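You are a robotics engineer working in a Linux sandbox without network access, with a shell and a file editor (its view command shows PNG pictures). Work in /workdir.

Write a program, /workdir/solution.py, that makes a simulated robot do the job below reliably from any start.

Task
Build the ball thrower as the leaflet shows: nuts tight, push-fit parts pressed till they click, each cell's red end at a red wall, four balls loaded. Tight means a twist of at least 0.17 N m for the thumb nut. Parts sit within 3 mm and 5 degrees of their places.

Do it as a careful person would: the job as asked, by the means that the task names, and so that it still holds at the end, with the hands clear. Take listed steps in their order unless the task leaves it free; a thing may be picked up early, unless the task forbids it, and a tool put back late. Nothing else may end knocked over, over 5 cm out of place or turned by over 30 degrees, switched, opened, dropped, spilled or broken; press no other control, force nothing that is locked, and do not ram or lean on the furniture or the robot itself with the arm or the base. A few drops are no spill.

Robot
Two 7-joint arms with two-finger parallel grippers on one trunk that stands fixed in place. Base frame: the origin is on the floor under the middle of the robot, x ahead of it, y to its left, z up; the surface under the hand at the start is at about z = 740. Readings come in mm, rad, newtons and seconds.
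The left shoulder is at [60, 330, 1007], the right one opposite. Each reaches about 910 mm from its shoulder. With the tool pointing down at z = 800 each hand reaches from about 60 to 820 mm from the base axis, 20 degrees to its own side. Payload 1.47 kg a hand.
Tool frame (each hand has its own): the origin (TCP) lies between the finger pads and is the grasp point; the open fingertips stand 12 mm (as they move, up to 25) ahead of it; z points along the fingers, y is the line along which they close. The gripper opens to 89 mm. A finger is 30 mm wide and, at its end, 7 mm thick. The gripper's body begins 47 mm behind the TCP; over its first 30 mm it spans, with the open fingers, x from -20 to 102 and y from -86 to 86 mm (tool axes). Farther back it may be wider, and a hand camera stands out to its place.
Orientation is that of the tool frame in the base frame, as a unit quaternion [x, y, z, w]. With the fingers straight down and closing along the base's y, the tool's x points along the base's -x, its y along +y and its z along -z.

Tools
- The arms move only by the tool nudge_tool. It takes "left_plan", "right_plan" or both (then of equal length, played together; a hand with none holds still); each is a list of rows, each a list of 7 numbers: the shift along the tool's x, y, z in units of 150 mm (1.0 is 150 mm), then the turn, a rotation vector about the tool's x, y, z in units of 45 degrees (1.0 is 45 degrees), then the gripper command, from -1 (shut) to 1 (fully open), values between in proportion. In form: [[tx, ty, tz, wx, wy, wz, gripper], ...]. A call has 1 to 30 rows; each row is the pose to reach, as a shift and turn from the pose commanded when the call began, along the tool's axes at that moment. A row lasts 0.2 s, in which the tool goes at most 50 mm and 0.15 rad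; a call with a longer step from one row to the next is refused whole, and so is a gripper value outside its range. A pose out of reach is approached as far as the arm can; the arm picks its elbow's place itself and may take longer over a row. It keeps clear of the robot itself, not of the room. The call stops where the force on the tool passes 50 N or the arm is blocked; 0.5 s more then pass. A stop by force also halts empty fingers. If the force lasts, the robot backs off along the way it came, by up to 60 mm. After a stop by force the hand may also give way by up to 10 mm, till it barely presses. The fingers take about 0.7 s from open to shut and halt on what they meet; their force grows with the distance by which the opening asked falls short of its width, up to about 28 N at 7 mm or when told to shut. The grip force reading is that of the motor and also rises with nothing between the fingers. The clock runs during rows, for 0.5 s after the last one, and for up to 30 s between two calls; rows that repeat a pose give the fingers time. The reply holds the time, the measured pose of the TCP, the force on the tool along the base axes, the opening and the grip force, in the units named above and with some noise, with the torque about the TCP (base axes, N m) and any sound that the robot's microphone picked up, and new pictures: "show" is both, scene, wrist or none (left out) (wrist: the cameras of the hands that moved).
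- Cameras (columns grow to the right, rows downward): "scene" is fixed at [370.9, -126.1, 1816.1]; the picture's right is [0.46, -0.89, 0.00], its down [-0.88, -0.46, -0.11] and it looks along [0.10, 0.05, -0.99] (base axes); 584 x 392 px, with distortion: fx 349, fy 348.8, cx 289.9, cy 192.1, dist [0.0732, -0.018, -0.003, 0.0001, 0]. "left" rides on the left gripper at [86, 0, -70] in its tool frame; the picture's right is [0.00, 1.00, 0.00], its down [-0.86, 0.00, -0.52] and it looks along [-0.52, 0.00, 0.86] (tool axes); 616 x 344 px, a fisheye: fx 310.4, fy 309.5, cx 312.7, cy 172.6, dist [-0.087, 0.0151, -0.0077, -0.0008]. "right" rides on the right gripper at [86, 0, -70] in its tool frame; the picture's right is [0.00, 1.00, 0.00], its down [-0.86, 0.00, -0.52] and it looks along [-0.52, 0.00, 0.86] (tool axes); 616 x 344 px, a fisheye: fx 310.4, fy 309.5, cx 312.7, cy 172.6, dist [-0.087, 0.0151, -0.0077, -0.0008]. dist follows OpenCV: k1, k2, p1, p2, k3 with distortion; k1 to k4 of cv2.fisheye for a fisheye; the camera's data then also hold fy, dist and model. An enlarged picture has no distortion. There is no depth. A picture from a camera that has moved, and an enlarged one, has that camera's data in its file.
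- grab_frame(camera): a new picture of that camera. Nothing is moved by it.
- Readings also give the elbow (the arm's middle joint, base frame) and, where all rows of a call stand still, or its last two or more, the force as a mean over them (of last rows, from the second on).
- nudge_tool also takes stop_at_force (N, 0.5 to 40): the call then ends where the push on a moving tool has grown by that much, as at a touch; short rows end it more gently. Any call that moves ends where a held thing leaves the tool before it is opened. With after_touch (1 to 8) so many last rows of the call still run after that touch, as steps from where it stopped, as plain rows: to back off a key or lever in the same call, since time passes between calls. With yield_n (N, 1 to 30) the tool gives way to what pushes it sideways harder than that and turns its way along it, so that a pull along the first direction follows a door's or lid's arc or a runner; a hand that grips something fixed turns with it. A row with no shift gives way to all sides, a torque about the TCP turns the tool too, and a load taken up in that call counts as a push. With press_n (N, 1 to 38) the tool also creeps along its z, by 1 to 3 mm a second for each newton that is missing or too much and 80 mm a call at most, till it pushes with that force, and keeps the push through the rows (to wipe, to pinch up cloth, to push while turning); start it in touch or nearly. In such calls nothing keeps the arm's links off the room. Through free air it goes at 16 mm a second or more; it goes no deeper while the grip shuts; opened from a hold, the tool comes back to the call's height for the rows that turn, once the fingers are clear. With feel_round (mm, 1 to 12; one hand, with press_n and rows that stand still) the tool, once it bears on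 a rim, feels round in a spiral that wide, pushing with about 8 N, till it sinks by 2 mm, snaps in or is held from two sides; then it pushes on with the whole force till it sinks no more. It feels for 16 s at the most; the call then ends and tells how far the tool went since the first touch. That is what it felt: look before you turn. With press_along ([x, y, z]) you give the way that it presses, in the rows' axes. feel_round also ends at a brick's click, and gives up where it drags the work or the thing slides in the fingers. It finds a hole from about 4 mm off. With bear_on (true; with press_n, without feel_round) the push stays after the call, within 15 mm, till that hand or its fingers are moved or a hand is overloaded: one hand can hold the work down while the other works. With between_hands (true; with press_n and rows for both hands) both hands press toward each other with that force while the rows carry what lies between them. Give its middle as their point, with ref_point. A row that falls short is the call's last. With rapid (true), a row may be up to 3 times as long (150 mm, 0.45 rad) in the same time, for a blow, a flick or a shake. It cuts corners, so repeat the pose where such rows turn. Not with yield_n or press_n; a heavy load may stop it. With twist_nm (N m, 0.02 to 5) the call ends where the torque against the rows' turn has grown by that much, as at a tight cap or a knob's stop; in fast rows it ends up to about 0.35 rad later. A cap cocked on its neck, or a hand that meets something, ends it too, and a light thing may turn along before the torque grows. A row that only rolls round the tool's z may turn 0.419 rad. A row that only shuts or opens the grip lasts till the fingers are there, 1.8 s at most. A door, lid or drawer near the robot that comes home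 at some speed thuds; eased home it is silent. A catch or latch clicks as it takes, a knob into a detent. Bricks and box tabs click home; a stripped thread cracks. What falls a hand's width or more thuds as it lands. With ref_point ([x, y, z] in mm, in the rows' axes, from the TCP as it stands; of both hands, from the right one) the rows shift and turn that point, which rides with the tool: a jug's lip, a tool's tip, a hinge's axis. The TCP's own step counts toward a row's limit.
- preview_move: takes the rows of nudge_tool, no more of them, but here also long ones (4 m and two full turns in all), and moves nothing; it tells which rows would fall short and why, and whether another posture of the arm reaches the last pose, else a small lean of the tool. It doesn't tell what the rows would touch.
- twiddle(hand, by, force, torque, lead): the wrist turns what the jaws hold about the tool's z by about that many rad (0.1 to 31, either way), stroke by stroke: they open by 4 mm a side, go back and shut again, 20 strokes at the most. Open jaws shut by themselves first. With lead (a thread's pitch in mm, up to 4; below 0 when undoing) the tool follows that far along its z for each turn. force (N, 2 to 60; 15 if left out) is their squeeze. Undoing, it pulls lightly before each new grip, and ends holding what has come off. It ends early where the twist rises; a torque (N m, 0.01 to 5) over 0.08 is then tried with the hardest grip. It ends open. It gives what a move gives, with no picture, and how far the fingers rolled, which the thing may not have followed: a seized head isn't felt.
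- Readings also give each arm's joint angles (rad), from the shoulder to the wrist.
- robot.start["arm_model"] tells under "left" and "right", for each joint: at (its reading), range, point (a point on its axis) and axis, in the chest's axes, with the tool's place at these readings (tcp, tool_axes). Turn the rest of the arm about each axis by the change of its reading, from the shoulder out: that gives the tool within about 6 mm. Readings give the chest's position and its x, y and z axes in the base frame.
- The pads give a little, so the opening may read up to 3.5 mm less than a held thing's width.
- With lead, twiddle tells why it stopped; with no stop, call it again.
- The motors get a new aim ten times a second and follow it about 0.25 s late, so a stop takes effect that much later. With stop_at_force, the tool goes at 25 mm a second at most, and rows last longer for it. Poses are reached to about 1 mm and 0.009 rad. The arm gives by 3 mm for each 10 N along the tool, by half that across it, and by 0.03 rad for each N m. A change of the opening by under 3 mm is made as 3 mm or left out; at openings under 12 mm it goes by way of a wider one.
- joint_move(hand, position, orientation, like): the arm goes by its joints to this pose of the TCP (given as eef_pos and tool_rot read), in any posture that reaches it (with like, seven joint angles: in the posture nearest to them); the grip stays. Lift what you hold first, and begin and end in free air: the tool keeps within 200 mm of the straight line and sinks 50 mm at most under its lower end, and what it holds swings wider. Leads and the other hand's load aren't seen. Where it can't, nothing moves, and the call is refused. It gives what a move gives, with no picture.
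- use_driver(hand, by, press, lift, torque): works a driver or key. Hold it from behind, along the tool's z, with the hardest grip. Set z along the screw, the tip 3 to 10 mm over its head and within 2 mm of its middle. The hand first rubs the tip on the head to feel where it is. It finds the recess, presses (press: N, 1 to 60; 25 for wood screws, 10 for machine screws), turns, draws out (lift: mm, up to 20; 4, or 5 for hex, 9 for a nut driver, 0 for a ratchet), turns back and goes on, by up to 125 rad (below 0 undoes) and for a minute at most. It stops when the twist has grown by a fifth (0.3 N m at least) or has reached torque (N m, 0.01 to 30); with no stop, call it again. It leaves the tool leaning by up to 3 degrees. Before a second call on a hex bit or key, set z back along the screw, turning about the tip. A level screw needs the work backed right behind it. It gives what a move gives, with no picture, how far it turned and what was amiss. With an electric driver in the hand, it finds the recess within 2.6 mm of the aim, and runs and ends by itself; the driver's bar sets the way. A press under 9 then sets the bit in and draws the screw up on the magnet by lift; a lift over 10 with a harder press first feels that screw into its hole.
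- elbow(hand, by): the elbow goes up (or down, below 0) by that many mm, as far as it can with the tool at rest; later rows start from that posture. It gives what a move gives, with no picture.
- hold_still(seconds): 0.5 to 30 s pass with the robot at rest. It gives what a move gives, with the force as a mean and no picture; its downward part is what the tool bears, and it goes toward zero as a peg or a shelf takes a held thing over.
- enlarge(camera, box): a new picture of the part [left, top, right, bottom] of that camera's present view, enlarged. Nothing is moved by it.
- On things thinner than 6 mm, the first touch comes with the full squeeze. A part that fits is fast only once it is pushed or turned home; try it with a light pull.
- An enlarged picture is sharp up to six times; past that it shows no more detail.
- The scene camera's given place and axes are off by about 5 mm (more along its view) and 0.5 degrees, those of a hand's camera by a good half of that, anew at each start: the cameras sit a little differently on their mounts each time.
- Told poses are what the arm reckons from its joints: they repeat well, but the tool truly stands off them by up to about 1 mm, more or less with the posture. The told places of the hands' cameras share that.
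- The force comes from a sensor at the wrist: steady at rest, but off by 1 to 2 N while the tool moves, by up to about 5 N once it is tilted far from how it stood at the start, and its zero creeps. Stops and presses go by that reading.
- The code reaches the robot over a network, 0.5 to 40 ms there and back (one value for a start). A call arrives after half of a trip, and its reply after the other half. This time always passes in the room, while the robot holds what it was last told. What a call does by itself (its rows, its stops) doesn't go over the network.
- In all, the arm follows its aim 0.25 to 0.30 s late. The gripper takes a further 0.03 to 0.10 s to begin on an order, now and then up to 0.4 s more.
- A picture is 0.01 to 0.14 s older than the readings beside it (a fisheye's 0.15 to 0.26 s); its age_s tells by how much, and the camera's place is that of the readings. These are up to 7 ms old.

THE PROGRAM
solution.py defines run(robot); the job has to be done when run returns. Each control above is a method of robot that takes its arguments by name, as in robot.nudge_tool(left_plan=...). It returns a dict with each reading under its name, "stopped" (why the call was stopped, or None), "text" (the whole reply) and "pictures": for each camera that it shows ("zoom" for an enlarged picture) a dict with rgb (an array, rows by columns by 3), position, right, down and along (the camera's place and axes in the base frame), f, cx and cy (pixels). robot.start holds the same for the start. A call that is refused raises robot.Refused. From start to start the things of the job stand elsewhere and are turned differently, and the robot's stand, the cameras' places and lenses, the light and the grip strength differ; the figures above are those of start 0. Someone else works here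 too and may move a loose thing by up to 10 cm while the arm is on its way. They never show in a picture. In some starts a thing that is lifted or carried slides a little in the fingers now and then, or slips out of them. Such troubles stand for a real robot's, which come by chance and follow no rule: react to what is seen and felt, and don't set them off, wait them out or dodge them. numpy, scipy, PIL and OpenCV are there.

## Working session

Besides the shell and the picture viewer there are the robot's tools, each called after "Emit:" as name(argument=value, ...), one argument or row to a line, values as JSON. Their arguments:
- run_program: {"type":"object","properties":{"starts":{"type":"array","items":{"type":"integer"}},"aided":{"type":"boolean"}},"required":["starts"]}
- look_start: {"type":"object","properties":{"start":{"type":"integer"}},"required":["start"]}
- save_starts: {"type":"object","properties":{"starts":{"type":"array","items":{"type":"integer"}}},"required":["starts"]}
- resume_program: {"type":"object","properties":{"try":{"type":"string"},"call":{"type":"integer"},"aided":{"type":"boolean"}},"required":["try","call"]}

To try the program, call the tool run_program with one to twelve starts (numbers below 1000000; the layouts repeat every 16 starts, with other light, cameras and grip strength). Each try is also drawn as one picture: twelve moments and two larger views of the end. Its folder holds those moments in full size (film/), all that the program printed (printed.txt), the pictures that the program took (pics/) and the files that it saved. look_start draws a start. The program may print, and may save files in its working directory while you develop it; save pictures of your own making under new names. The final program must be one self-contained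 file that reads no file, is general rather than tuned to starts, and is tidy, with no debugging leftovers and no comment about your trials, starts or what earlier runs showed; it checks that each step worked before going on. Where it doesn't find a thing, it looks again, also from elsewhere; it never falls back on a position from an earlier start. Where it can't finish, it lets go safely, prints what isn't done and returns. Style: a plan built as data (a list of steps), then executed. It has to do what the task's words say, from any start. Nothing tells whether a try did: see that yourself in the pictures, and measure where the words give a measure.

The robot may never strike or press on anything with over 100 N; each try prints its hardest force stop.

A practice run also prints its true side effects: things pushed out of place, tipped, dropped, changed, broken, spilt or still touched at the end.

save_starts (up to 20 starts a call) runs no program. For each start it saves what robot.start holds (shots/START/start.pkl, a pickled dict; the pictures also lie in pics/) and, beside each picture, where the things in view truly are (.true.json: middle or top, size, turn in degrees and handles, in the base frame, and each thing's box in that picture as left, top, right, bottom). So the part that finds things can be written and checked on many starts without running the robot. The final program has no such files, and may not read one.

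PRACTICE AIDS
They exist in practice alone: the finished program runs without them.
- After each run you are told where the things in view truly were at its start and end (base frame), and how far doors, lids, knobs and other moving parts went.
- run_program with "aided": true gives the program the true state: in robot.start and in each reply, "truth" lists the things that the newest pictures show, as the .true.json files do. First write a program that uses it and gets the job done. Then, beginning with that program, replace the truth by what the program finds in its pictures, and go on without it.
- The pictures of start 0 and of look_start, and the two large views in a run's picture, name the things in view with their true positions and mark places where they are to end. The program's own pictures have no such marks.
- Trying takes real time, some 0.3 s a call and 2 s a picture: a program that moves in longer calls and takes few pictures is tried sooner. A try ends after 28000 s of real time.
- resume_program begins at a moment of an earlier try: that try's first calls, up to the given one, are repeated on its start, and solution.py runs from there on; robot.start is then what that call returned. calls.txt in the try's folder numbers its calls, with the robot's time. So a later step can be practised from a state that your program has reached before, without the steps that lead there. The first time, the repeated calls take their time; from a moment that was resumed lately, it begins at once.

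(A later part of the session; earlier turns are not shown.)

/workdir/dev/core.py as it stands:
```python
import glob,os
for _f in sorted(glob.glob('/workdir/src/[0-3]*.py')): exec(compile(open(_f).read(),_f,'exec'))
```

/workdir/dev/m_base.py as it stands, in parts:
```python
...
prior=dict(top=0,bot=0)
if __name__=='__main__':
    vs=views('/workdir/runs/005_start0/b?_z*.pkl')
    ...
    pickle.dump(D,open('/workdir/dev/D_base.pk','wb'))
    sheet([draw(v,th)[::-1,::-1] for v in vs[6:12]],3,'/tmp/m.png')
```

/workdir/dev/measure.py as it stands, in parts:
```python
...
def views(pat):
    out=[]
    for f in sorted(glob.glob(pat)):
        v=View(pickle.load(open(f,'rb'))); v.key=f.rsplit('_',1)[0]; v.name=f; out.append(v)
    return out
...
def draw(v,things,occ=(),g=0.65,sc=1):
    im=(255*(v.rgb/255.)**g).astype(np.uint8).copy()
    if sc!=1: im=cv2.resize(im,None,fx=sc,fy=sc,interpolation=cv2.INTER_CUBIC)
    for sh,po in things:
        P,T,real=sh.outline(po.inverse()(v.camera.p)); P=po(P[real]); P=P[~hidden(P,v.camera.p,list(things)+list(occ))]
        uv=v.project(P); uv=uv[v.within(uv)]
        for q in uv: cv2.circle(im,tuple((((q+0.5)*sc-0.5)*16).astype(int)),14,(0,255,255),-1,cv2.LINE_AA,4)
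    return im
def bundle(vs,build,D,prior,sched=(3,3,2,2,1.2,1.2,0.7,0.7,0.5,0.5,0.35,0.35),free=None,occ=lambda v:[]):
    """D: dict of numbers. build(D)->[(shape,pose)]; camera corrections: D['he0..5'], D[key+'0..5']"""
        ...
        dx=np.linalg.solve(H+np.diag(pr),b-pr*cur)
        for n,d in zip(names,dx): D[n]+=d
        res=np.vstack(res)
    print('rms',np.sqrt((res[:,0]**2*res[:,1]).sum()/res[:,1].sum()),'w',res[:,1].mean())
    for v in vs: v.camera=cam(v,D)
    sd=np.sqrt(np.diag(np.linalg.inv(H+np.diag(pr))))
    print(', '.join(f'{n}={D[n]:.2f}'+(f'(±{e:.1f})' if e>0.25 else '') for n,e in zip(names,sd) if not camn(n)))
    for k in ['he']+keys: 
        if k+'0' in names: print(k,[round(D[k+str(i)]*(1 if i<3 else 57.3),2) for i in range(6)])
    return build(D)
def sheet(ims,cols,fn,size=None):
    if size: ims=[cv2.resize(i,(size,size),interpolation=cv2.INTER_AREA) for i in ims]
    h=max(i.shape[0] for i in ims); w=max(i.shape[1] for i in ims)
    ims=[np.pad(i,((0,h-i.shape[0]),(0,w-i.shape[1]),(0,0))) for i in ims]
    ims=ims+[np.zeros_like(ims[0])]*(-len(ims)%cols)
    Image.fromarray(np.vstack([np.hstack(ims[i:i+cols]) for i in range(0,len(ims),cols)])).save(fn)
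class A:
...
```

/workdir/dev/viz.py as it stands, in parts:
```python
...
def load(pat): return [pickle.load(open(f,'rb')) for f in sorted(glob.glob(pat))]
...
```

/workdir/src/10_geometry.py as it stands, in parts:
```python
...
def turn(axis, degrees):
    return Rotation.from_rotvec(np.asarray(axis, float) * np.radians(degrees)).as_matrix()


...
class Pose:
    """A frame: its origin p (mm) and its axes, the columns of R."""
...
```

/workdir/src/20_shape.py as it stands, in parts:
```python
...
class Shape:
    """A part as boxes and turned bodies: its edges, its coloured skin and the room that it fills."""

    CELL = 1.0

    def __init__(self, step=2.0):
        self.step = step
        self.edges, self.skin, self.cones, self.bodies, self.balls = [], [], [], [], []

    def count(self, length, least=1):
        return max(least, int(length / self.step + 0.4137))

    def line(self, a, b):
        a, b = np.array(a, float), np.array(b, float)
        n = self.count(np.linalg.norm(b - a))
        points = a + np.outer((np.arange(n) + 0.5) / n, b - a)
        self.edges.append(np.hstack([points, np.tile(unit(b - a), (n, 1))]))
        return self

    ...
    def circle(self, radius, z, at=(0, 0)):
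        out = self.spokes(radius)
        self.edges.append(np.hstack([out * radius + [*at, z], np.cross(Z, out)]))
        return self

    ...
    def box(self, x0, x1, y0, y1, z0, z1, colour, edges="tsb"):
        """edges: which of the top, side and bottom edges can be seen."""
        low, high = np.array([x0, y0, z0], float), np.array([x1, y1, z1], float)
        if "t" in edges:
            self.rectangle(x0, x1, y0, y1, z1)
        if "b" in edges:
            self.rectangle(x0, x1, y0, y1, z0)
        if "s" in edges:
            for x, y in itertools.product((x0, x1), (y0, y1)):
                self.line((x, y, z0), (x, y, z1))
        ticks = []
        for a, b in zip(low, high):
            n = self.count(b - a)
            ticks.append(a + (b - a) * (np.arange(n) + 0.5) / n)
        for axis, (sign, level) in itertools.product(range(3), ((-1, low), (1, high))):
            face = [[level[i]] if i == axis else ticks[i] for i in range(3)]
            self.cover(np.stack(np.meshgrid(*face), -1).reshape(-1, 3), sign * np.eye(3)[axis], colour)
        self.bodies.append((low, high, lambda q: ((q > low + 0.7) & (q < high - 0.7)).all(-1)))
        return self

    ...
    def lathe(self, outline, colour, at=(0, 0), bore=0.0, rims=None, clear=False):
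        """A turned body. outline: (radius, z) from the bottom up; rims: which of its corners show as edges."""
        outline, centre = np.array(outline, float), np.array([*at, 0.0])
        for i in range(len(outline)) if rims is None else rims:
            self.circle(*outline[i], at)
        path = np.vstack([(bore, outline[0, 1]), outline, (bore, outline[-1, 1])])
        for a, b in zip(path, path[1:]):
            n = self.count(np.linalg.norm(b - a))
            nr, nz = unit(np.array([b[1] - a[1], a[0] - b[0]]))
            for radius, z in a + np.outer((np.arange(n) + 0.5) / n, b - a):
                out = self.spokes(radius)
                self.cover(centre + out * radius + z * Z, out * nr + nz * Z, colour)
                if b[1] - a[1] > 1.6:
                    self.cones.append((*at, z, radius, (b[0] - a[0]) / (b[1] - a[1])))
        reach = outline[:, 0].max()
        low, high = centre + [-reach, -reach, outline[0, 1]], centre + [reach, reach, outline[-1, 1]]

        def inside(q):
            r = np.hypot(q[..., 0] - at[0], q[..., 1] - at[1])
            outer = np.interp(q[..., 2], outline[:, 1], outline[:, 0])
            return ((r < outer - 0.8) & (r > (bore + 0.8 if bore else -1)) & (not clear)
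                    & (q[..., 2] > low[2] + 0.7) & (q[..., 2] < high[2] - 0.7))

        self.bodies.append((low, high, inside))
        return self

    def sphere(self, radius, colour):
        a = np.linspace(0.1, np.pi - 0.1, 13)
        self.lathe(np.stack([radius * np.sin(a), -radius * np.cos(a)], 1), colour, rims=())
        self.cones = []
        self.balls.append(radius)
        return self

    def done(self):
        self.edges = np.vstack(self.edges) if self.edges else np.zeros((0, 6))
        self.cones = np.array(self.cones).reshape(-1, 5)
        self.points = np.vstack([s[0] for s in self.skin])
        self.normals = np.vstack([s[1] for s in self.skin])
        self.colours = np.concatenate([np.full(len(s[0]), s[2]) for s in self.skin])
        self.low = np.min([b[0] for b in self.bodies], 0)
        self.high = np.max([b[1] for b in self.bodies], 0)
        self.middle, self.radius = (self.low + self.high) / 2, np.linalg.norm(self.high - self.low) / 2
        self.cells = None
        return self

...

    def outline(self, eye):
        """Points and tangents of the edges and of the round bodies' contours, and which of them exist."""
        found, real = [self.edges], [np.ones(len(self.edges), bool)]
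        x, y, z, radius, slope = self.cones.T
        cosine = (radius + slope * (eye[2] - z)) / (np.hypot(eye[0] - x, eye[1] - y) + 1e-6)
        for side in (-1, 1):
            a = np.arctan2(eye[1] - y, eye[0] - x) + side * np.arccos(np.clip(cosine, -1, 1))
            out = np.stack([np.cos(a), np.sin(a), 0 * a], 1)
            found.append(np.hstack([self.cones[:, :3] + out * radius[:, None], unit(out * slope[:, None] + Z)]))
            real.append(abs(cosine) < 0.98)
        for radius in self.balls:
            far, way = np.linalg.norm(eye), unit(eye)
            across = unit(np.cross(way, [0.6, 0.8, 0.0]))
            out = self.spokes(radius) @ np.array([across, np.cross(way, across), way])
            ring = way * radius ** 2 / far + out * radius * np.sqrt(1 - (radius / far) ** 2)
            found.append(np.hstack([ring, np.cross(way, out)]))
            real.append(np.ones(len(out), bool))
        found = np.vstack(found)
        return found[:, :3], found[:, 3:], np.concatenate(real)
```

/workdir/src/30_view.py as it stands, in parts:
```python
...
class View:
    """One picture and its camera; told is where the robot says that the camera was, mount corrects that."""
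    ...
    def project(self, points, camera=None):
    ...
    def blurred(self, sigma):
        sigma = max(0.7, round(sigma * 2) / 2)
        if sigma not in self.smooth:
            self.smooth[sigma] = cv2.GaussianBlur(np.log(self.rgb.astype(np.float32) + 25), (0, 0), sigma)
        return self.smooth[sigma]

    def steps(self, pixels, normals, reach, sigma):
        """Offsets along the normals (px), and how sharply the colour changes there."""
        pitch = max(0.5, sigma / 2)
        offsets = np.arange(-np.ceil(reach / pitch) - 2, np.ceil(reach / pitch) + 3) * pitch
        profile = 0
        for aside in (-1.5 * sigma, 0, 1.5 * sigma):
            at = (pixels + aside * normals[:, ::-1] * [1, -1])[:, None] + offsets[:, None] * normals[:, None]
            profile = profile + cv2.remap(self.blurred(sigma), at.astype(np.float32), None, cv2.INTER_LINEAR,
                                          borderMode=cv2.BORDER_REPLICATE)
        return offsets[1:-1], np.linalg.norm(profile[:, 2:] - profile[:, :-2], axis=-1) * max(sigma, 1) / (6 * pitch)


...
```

```bash
cd /workdir; cat > dev/loc.py <<'EOF'
from measure import *
ims=[]
for k in (0,1,3,4):
    v=View(pickle.load(open(f'/workdir/runs/007_start0/g{k}_z.pkl','rb'))); s=pickle.load(open(f'/workdir/runs/007_start0/g{k}_state.pk','rb'))
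    T=Pose(s['right_eef_pos'],Rotation.from_quat(s['right_tool_rot']).as_matrix())
    sc=3; A_,Zg=np.meshgrid(np.arange(-90,130 if k==0 else 90,1/sc),np.arange(-170,40,1/sc))
    P=T(np.stack([A_,0*A_+(0),Zg],-1) if k==0 else np.stack([0*A_+10,A_,Zg],-1))
    out=cv2.remap(v.rgb,v.project(P).astype(np.float32),None,cv2.INTER_CUBIC); out=(255*(out/255)**.55).astype(np.uint8)
    for x in range(-80,130,20): cv2.line(out,((x+90)*sc,0),((x+90)*sc,900),(255,255,0),1); cv2.putText(out,str(x),((x+90)*sc,12),0,0.45,(255,255,255))
    for y in range(-160,40,20): cv2.line(out,(0,(y+170)*sc),(900,(y+170)*sc),(255,255,0),1); cv2.putText(out,str(y),(0,(y+170)*sc),0,0.45,(255,255,255))
    ims.append(out)
sheet(ims,2,'/tmp/m.png')
EOF
cd dev; python3 loc.py
```

```text
(no output)
```

View /tmp/m.png

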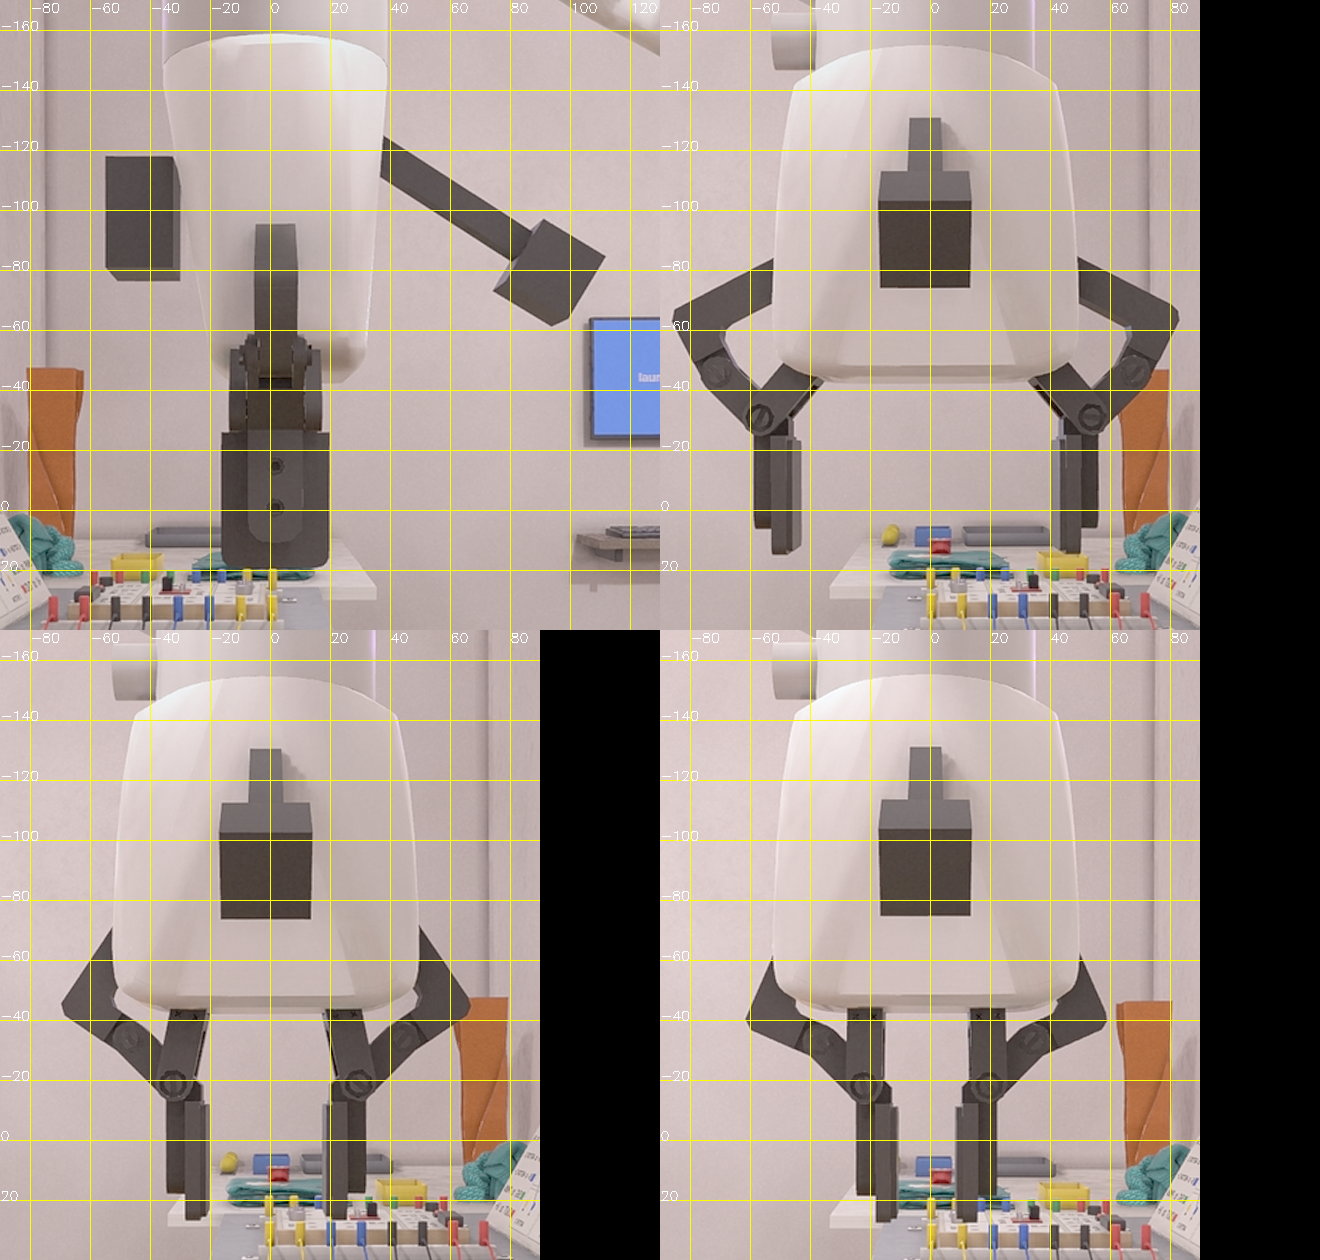

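```bash
cd /workdir; python3 - <<'EOF'
import re
s=open('src/30_view.py').read()
s=s.replace("cv2.GaussianBlur(np.log(self.rgb.astype(np.float32) + 25), (0, 0), sigma)","cv2.GaussianBlur(self.rgb.astype(np.float32), (0, 0), sigma)")
s=s.replace("""        return offsets[1:-1], np.linalg.norm(profile[:, 2:] - profile[:, :-2], axis=-1) * max(sigma, 1) / (6 * pitch)
""","""        change = (profile[:, 2:] - profile[:, :-2]) / (profile.mean(1, keepdims=True) + 75)
        return offsets[1:-1], np.linalg.norm(change, axis=-1) * max(sigma, 1) / (2 * pitch)
""")
open('src/30_view.py','w').write(s)
s=open('dev/measure.py').read()
s=s.replace("if k+'0' in names: print(k,[round(D[k+str(i)]*(1 if i<3 else 57.3),2) for i in range(6)])","if k+'0' in names and k=='he': print(k,[round(float(D[k+str(i)]*(1 if i<3 else 57.3)),2) for i in range(6)])")
open('dev/measure.py','w').write(s)
EOF
cd dev; cat > m_base2.py <<'EOF'
from m_base import *
D=pickle.load(open('D_base.pk','rb'))
for k in D:
    if k not in('x','y','z','yaw','top','bot') and not k.startswith(('he','/')): D[k]=D[k]/1.0052 if not k.endswith('z') else 18+(D[k]-18)/1.0052
D.update(sx=96,y1=56,y2=16,cy=-50,px=0,h1x=78,h2x=78)
prior.update(sx=0,y1=0,y2=0,cy=0,px=0,h1x=0,h2x=0)
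vs=views('/workdir/runs/005_start0/b?_z*.pkl')
th=bundle(vs,base,D,prior,sched=(1,0.7,0.7,0.5,0.5,0.35,0.35))
pickle.dump(D,open('/workdir/dev/D_base2.pk','wb'))
EOF
python3 m_base2.py; python3 - <<'EOF'
from measure import *
ims=[]
for n in ('r1_servo','r2_servo','r1_board','r2_board','r4_board','r1_knob','l1_motor','l1_nut','l1_feeder','l2_feeder','l1_tube','l2_tube'):
    im=pickle.load(open(f'/workdir/runs/007_start0/{n}.pkl','rb'))['rgb'][::-1,::-1]; ims.append((255*(im/255.)**.65).astype(np.uint8))
sheet(ims,4,'/tmp/m.png',440)
EOF
```

```text
rms 0.055141083199297856 w 0.38459412146707567
x=513.66, y=-47.26, z=748.08(±0.6), yaw=-88.33, L=119.29, W=84.50, cr=15.97, cz=29.19, cx=47.51, cb=12.59, cc=13.72, sr=2.79, sz=65.09, st=1.99, qx=18.45, qy=6.02, qw=18.45, qz=26.56, qc=2.54, qi=3.20, pl=14.26, py=61.53, pw=9.04, pz=51.49, pc=1.53, h1l=20.68, h1y=51.18, h2l=23.16, h2y=24.78, hw=2.99, hz=23.85, f0=-113.25, f1=-41.98, fw=11.99, fz=19.55, r0=-44.64, r1=-41.89, rw=9.04, rz=36.81, k0=-114.12, k1=-111.11, c0=-102.01, c1=-53.99, ci=9.58, co=12.02, cl=3.01, clz=30.78
he [1.31, -0.6, 0.71, -0.1, 0.09, 0.03]
```

View /tmp/m.png

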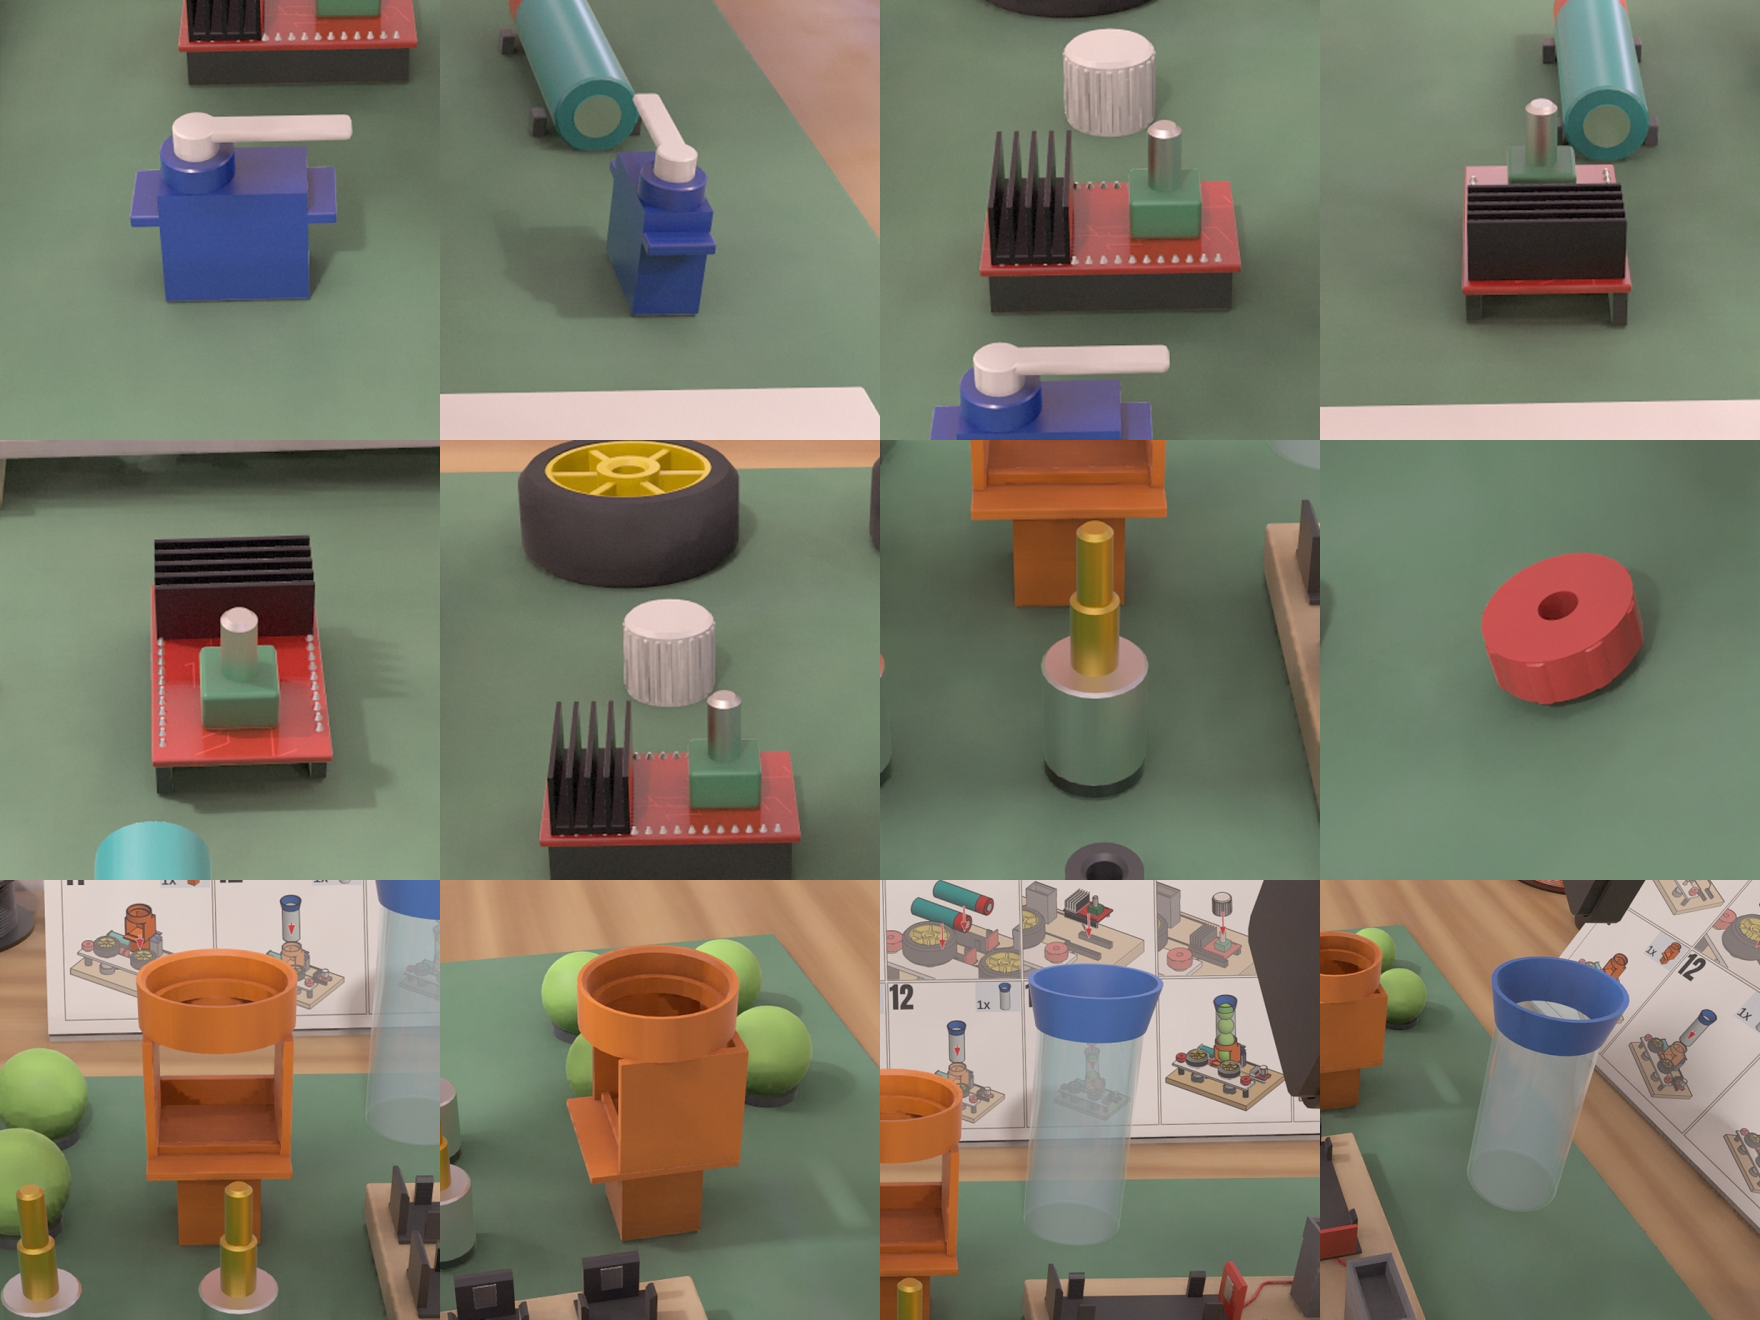

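```bash
cd /workdir/dev; cat > m_parts.py <<'EOF'
from measure import *
O=Pose((513.66,-47.26,748),turn(Z,-88.33))
def put(s,d,R=np.eye(3),z=0): return [(s.done(),O*Pose((d.x,d.y,z),turn(Z,getattr(d,'yaw',0))@R))]
def servo(D):
    d=A(D); s=Shape(1.2)
    s.box(-d.l,d.l,-d.w,d.w,0,d.h,0).box(-d.tl,-d.l,-d.w,d.w,d.t0,d.t1,0).box(d.l,d.tl,-d.w,d.w,d.t0,d.t1,0)
    s.lathe([(d.r,d.h),(d.r,d.h2)],0,(d.ox,0)).lathe([(d.r2,d.h2),(d.r2,d.h3)],0,(d.ox,0)).box(d.ox+3,d.al,-d.aw,d.aw,d.a0,d.h3,0)
    return put(s,d)
def board(D):
    d=A(D); s=Shape(1.2)
    s.box(-d.l,d.l,-d.w,d.w,d.p0,d.p1,0).box(-d.l1,d.l1,d.hi,d.ho,0,d.p0,0,'sb').box(-d.l2,d.l2,-d.ho,-d.hi,0,d.p0,0,'sb')
    for i in range(5): 
        x=d.f0+i*d.fp; s.box(x,x+d.ft,-d.fw,d.fw,d.p1,d.fz,0,'ts')
    s.box(d.f0,d.f0+4*d.fp+d.ft,-d.fw,d.fw,d.p1,d.fz-2,0,'b')
    s.box(d.px-d.pw,d.px+d.pw,-d.pw,d.pw,d.p1,d.pz,0).lathe([(d.sr,d.pz),(d.sr,d.sz-1),(d.st,d.sz)],0,(d.px,0),rims=(1,2))
    return put(s,d)
def knob(D):
    d=A(D); return put(Shape(1.2).lathe([(d.r,0),(d.r,d.h-1),(d.rt,d.h)],0,rims=(0,2)),d)
def cell(D):
    d=A(D); return put(Shape(1.2).lathe([(d.r,-d.l),(d.r,d.b)],0).lathe([(d.r,d.b),(d.r,d.l2)],0,rims=(1,)).circle(d.m,-d.l-0.2),d,turn(Y,90),d.z)
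def wheel(D):
    d=A(D); return put(Shape(1.5).lathe([(d.r0,0),(d.r,d.c),(d.r,d.h-d.c),(d.r0,d.h)],0,rims=(0,1,2,3)).circle(d.ro,d.h).circle(d.ri,d.h).circle(d.hub,d.hz).circle(d.bore,d.hz),d)
def motor(D):
    d=A(D); return put(Shape(1.2).lathe([(d.r,0),(d.r,d.b),(d.r,d.h-0.7),(d.rt,d.h)],0).lathe([(d.r2,d.h),(d.r2,d.h2-1),(d.r2t,d.h2)],0).lathe([(d.r3,d.h2),(d.r3,d.h3-1.2),(d.r3t,d.h3)],0),d)
def spacer(D):
    d=A(D); return put(Shape(1.).lathe([(d.r,0),(d.r,d.h)],0,bore=3).circle(d.c,d.h).circle(d.b,d.bz),d)
def nut(D):
    d=A(D); return put(Shape(1.).lathe([(d.r,d.z0),(d.r,d.h)],0,bore=3).circle(d.b,d.h),d)
def ball(D):
    d=A(D); return put(Shape(1.5).sphere(d.r,0),d,z=d.z)
def feeder(D):
    d=A(D); s=Shape(1.5)
    s.box(-d.f,d.f,-d.f,d.f,0,d.z0,0,'sb').box(-d.w,d.w,d.y0,d.y1,d.z0,d.z1,0)
    s.box(-d.w,-d.wi,d.ya,d.y1,d.z1,d.z2,0,'ts').box(d.wi,d.w,d.ya,d.y1,d.z1,d.z2,0,'ts').box(-d.wi,d.wi,d.y1-3,d.y1,d.z1,d.b0,0,'t').box(-d.wi,d.wi,d.y1-3,d.y1,d.b1,d.z2,0,'tb')
    s.lathe([(d.r,d.z2),(d.r,d.h)],0,(0,d.oy),bore=d.ri).circle(d.rc,d.h,(0,d.oy)).circle(d.ri,d.lz,(0,d.oy))
    return put(s,d)
def tube(D):
    d=A(D); return put(Shape(2).lathe([(d.r,0),(d.r,d.z1)],0,rims=(0,),clear=True).lathe([(d.r1,d.z1),(d.r2,d.h)],0,bore=23).circle(d.r3,d.h).circle(d.r4,d.z1),d)
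def plate(D):
    d=A(D); s=Shape(2).box(-d.l,d.l,-d.w,d.w,d.z0,d.z1,0)
    for sg in (-1,1): s.circle(d.r1,d.z1,(sg*d.x1,0)).circle(d.r2,d.z1,(sg*d.x2,0))
    return put(s,d)
J=dict(
servo=(servo,dict(x=245,y=-55,yaw=0,l=11.4,w=6.1,h=22.5,tl=16,t0=16,t1=18.5,r=5.8,h2=27,ox=-5.6,r2=3.5,h3=31.5,al=18,aw=2.3,a0=29.5),['007_start0/r?_servo']),
board=(board,dict(x=255,y=15,yaw=0,l=23,w=15,p0=8,p1=9.6,l1=18,l2=20.5,hi=12,ho=14.5,f0=-22,fp=3.2,ft=1,fw=14,fz=24,px=10,pw=6.5,pz=16.5,sr=3,sz=29,st=2),['007_start0/r?_board']),
knob=(knob,dict(x=255,y=75,r=9.6,h=17,rt=8.5),['007_start0/r?_knob']),
cell=(cell,dict(x=330,y=1,z=9.2,yaw=0,r=9.1,l=32.5,l2=32.5,b=21,m=5),['007_start0/r?_cell']),
wheel=(wheel,dict(x=244,y=155,r0=25,r=28,c=2.5,h=22,ro=20.5,ri=19,hub=8,hz=22,bore=4.8),['007_start0/r?_wheel']),
motor=(motor,dict(x=-170,y=5,r=12,b=3,h=31,rt=11.3,r2=5.5,h2=50,r2t=4.5,r3=4,h3=67,r3t=2.8),['007_start0/l?_motor']),
spacer=(spacer,dict(x=-170,y=-60,r=7.5,h=31,c=4.7,b=3.4,bz=29.7),['007_start0/l?_spacer']),
nut=(nut,dict(x=-290,y=-56,r=12.3,z0=4,h=15,b=3.2),['007_start0/l?_nut']),
ball=(ball,dict(x=-251,y=84,z=20,r=20),['007_start0/l?_ball']),
feeder=(feeder,dict(x=-175,y=85,yaw=0,f=15,z0=35,w=25,y0=-36,y1=25,z1=38,wi=22,ya=-22,z2=82,b0=47,b1=65,r=26.5,h=98,oy=0,ri=22.7,rc=24,lz=88),['007_start0/l?_feeder','006_start0/l?_z3']),
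tube=(tube,dict(x=-90,y=150,r=22.3,z1=110,r1=23.5,r2=29,h=128,r3=27,r4=21.5),['007_start0/l?_tube']),
plate=(plate,dict(x=170,y=35,yaw=90,l=109,w=21,z0=10,z1=15,r1=6.7,r2=4,x1=47.5,x2=96),['006_start0/p?_z?']))
HE={'r':[1.31,-0.6,0.71,-0.1/57.3,0.09/57.3,0.03/57.3]}
if __name__=='__main__':
  ims=[]
  for n in sys.argv[1:]:
    f,D,pats=J[n]; vs=sum((views('/workdir/runs/'+p+'.pkl') for p in pats),[]); print('==',n,len(vs))
    prior={}
    hand='l' if '/l' in pats[0] else 'r'
    try: he=HE.get(hand) or pickle.load(open('he_l.pk','rb'))
    except Exception: he=None
    if he is not None:
        for i in range(6): D['he%d'%i]=he[i]; prior['he%d'%i]=0
    cams={k+str(i) for k in [v.key for v in vs]+['he'] for i in range(6)}
    bundle(vs,f,D,prior,sched=(4,3,3,2),free={'x','y','yaw'})
    th=bundle(vs,f,D,prior,sched=(4,3,3,2.5,2,2,1.5,1.5,1.2,1,0.7,0.7,0.5,0.5,0.4) if n in('feeder','tube') else (2,2,1.5,1.5,1.2,1,0.7,0.7,0.5,0.5,0.4))
    pickle.dump(D,open(f'D_{n}.pk','wb'))
    ims+=[draw(v,th)[::-1,::-1] for v in vs[1:3]]
  sheet(ims,4,'/tmp/m.png',440)
EOF
python3 m_parts.py servo board knob cell wheel plate | grep -v '^x=[-0-9.]*, y=[-0-9.]*\(, yaw=[-0-9.(±)]*\)\?$'
```

```text
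== servo 5
rms 0.3389888615624633 w 0.47112448880468105
rms 0.05664404972599801 w 0.48633878663380065
x=245.07, y=-54.65, yaw=0.13, l=11.53, w=5.99, h=22.00, tl=16.03, t0=15.98, t1=17.78, r=5.79, h2=26.19, ox=-5.49, r2=3.51, h3=30.59, al=18.47, aw=2.52, a0=30.51
== board 5
rms 0.33532555338099723 w 0.4537853356519658
rms 0.06640083235547264 w 0.38655757225150894
x=255.07, y=15.30, yaw=-0.04, l=22.99, w=15.09, p0=8.70, p1=9.79, l1=17.41, l2=20.47, hi=11.84, ho=14.64, f0=-21.94, fp=3.20, ft=1.18, fw=14.14, fz=24.05, px=9.92, pw=6.45, pz=17.61, sr=3.00, sz=29.73, st=2.90
== knob 5
rms 0.34429894330318256 w 0.4666326496150017
rms 0.04928346890928861 w 0.5967902608736122
x=255.12, y=77.36, r=9.56, h=15.96, rt=9.49
== cell 5
rms 0.36238795202823276 w 0.44784012033286563
rms 0.04955012412036095 w 0.5887362037432978
x=329.91(±2.5), y=0.35, z=9.16(±0.3), yaw=-0.01, r=9.14, l=31.97(±2.5), l2=31.66(±2.5), b=21.10(±2.5), m=5.06
== wheel 4
rms 0.350371806121883 w 0.4091271891991249
rms 0.060545963376596415 w 0.4221356200884382
x=245.18, y=155.54(±0.3), r0=25.79, r=27.97, c=2.69, h=21.51, ro=20.79, ri=19.34, hub=8.01, hz=21.85, bore=5.46
== plate 12
rms 0.22232975870150967 w 0.7324122071660173
rms 0.05821359770591129 w 0.4671636688617957
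x=169.87, y=35.53, yaw=90.02, l=109.09, w=21.03, z0=10.54(±0.5), z1=14.87(±0.5), r1=6.79, r2=3.80, x1=47.55, x2=96.15
```

View /tmp/m.png

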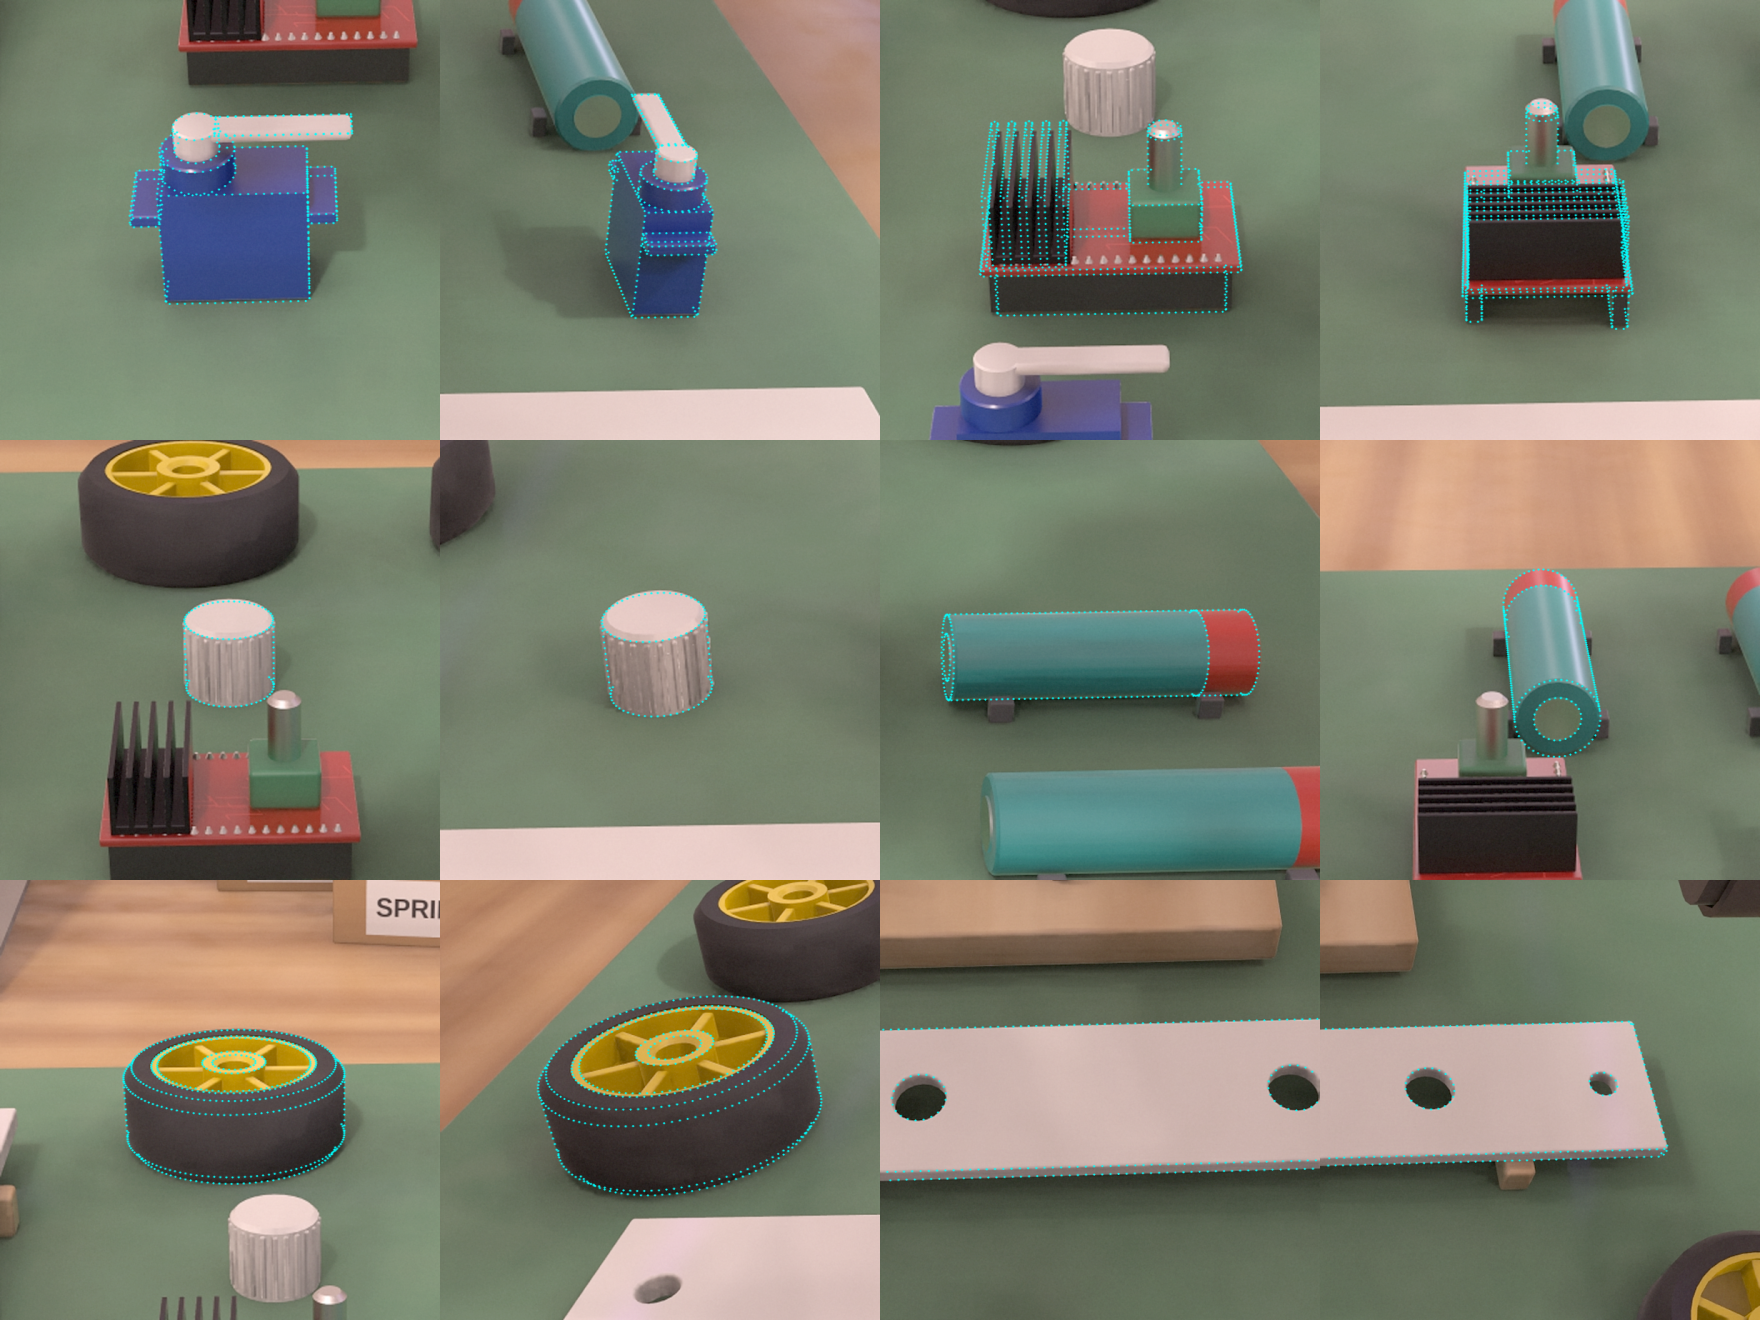

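```bash
cd /workdir; python3 - <<'EOF'
s=open('src/20_shape.py').read()
s=s.replace("""    CELL = 1.0

""","")
s=s.replace("self.edges, self.skin, self.cones, self.bodies, self.balls = [], [], [], [], []","self.edges, self.skin, self.cones, self.boxes, self.tubes, self.balls = [], [], [], [], [], []")
s=s.replace("""        self.bodies.append((low, high, lambda q: ((q > low + 0.7) & (q < high - 0.7)).all(-1)))
""","""        self.boxes.append((low, high))
""")
a=s.index("        reach = outline[:, 0].max()"); b=s.index("    def sphere")
s=s[:a]+"""        for a, b in zip(outline, outline[1:]):
            cuts = np.linspace(a, b, int(abs(b[0] - a[0]) / 1.5) + 2)
            for (r0, z0), (r1, z1) in zip(cuts, cuts[1:]):
                self.tubes.append((*at, z0, z1, min(r0, r1), bore, clear))
        return self

"""+s[b:]
a=s.index("        self.low = np.min([b[0]"); b=s.index("    def outline")
s=s[:a]+'''        self.boxes, self.tubes = np.array(self.boxes).reshape(-1, 2, 3), np.array(self.tubes).reshape(-1, 7)
        self.low, self.high = self.points.min(0), self.points.max(0)
        self.middle, self.radius = (self.low + self.high) / 2, np.linalg.norm(self.high - self.low) / 2
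        return self

    def distance(self, points):
        """How far each of the points (in the shape's frame) is from the solid; below 0 inside it."""
        q = points[:, None]
        x, y, z0, z1, radius, bore, _ = self.tubes.T
        r = np.hypot(q[..., 0] - x, q[..., 1] - y)
        off_tubes = np.stack([np.maximum(r - radius, np.where(bore > 0, bore - r, -radius)),
                              np.maximum(z0 - q[..., 2], q[..., 2] - z1)], -1)
        off_boxes = np.maximum(self.boxes[:, 0] - q, q - self.boxes[:, 1])
        return np.hstack([np.linalg.norm(np.maximum(off, 0), axis=-1) + np.minimum(off.max(-1), 0)
                          for off in (off_tubes, off_boxes)]).min(1)

    def hides(self, points, eye, play=0.15):
        """Which of the points (in the shape's frame) it hides from the eye."""
        q, way = points[:, None], (eye - points)[:, None] + 1e-9
        a, b = (self.boxes[:, 0] + play - q) / way, (self.boxes[:, 1] - play - q) / way
        gone = (np.maximum(np.minimum(a, b).max(-1), 0) < np.minimum(np.maximum(a, b).min(-1), 1)).any(1)
        x, y, z0, z1, radius, bore, clear = self.tubes.T
        a, b = (z0 + play / 3 - q[..., 2]) / way[..., 2], (z1 - play / 3 - q[..., 2]) / way[..., 2]
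        first, last = np.maximum(np.minimum(a, b), 0), np.minimum(np.maximum(a, b), 1)
        dx, dy, wx, wy = q[..., 0] - x, q[..., 1] - y, way[..., 0], way[..., 1]
        closest = np.clip(-(dx * wx + dy * wy) / (wx * wx + wy * wy), first, last)
        least, r0, r1 = (np.hypot(dx + t * wx, dy + t * wy) for t in (closest, first, last))
        return gone | ((first < last) & (least < radius - play) & (np.maximum(r0, r1) > bore + play) & (clear == 0)).any(1)

'''+s[b:]
open('src/20_shape.py','w').write(s)
EOF
cd dev; python3 m_parts.py feeder | grep -v '^x=[-0-9.]*, y=[-0-9.]*\(, yaw=[-0-9.(±)]*\)\?$'; python3 -c "
import pickle; D=pickle.load(open('D_feeder.pk','rb')); pickle.dump([D['he%d'%i] for i in range(6)],open('he_l.pk','wb'))"; python3 m_parts.py feeder tube motor spacer nut ball | grep -v '^x=[-0-9.]*, y=[-0-9.]*\(, yaw=[-0-9.(±)]*\)\?$'
```

```text
== feeder 10
rms 0.3834703758485912 w 0.3209406351620116
rms 0.051359427396876545 w 0.4707083410727411
x=-175.36, y=84.75, yaw=-0.06, f=14.84, z0=35.75, w=24.63, y0=-34.14, y1=24.56, z1=38.14, wi=21.21, ya=-20.13, z2=82.13(±0.3), b0=49.52, b1=63.17(±0.3), r=26.64, h=97.98(±0.4), oy=0.05, ri=23.63, rc=25.12, lz=88.06(±0.4)
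he [-0.48, 0.41, 1.06, -0.11, 0.11, -0.1]
== feeder 10
rms 0.34885532150386706 w 0.37276432495442063
rms 0.050240438964938794 w 0.492300749412775
x=-175.37, y=84.47, yaw=-0.04, f=14.84, z0=35.70, w=24.61, y0=-35.24, y1=24.58, z1=35.70, wi=21.19, ya=-19.06, z2=82.12, b0=49.50, b1=63.14, r=26.64, h=97.95, oy=0.06, ri=23.63, rc=25.11, lz=88.03
== tube 5
rms 0.4248908105604775 w 0.11235264057287707
rms 0.056344578064736486 w 0.14975703967393594
x=-89.86, y=150.87(±0.3), r=22.17, z1=109.19(±0.3), r1=22.90, r2=27.15, h=127.98, r3=27.14, r4=19.82
== motor 5
rms 0.3496520705215784 w 0.42149059660728505
rms 0.053407056378166846 w 0.49757231701841537
x=-170.34, y=5.66, r=12.00, b=4.64, h=30.44, rt=11.21, r2=5.39, h2=50.00, r2t=4.11, r3=3.98, h3=66.00, r3t=2.78
== spacer 5
rms 0.3053304115832919 w 0.5314873363249463
rms 0.0384553884320715 w 0.7240765524889768
x=-170.39, y=-58.52, r=7.38, h=30.82, c=4.48, b=3.40(±5.0), bz=29.70(±5.0)
== nut 5
rms 0.3299357891287888 w 0.4953785016461444
rms 0.03982611265038924 w 0.723045598661983
x=-289.00(±0.3), y=-53.57, r=12.35, z0=4.29(±0.4), h=14.22(±0.3), b=3.29
== ball 5
rms 0.36734899061143544 w 0.37393717593072484
rms 0.041604160332388215 w 0.6419942164699842
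x=-249.39, y=84.77, z=19.11(±0.4), r=19.73
```

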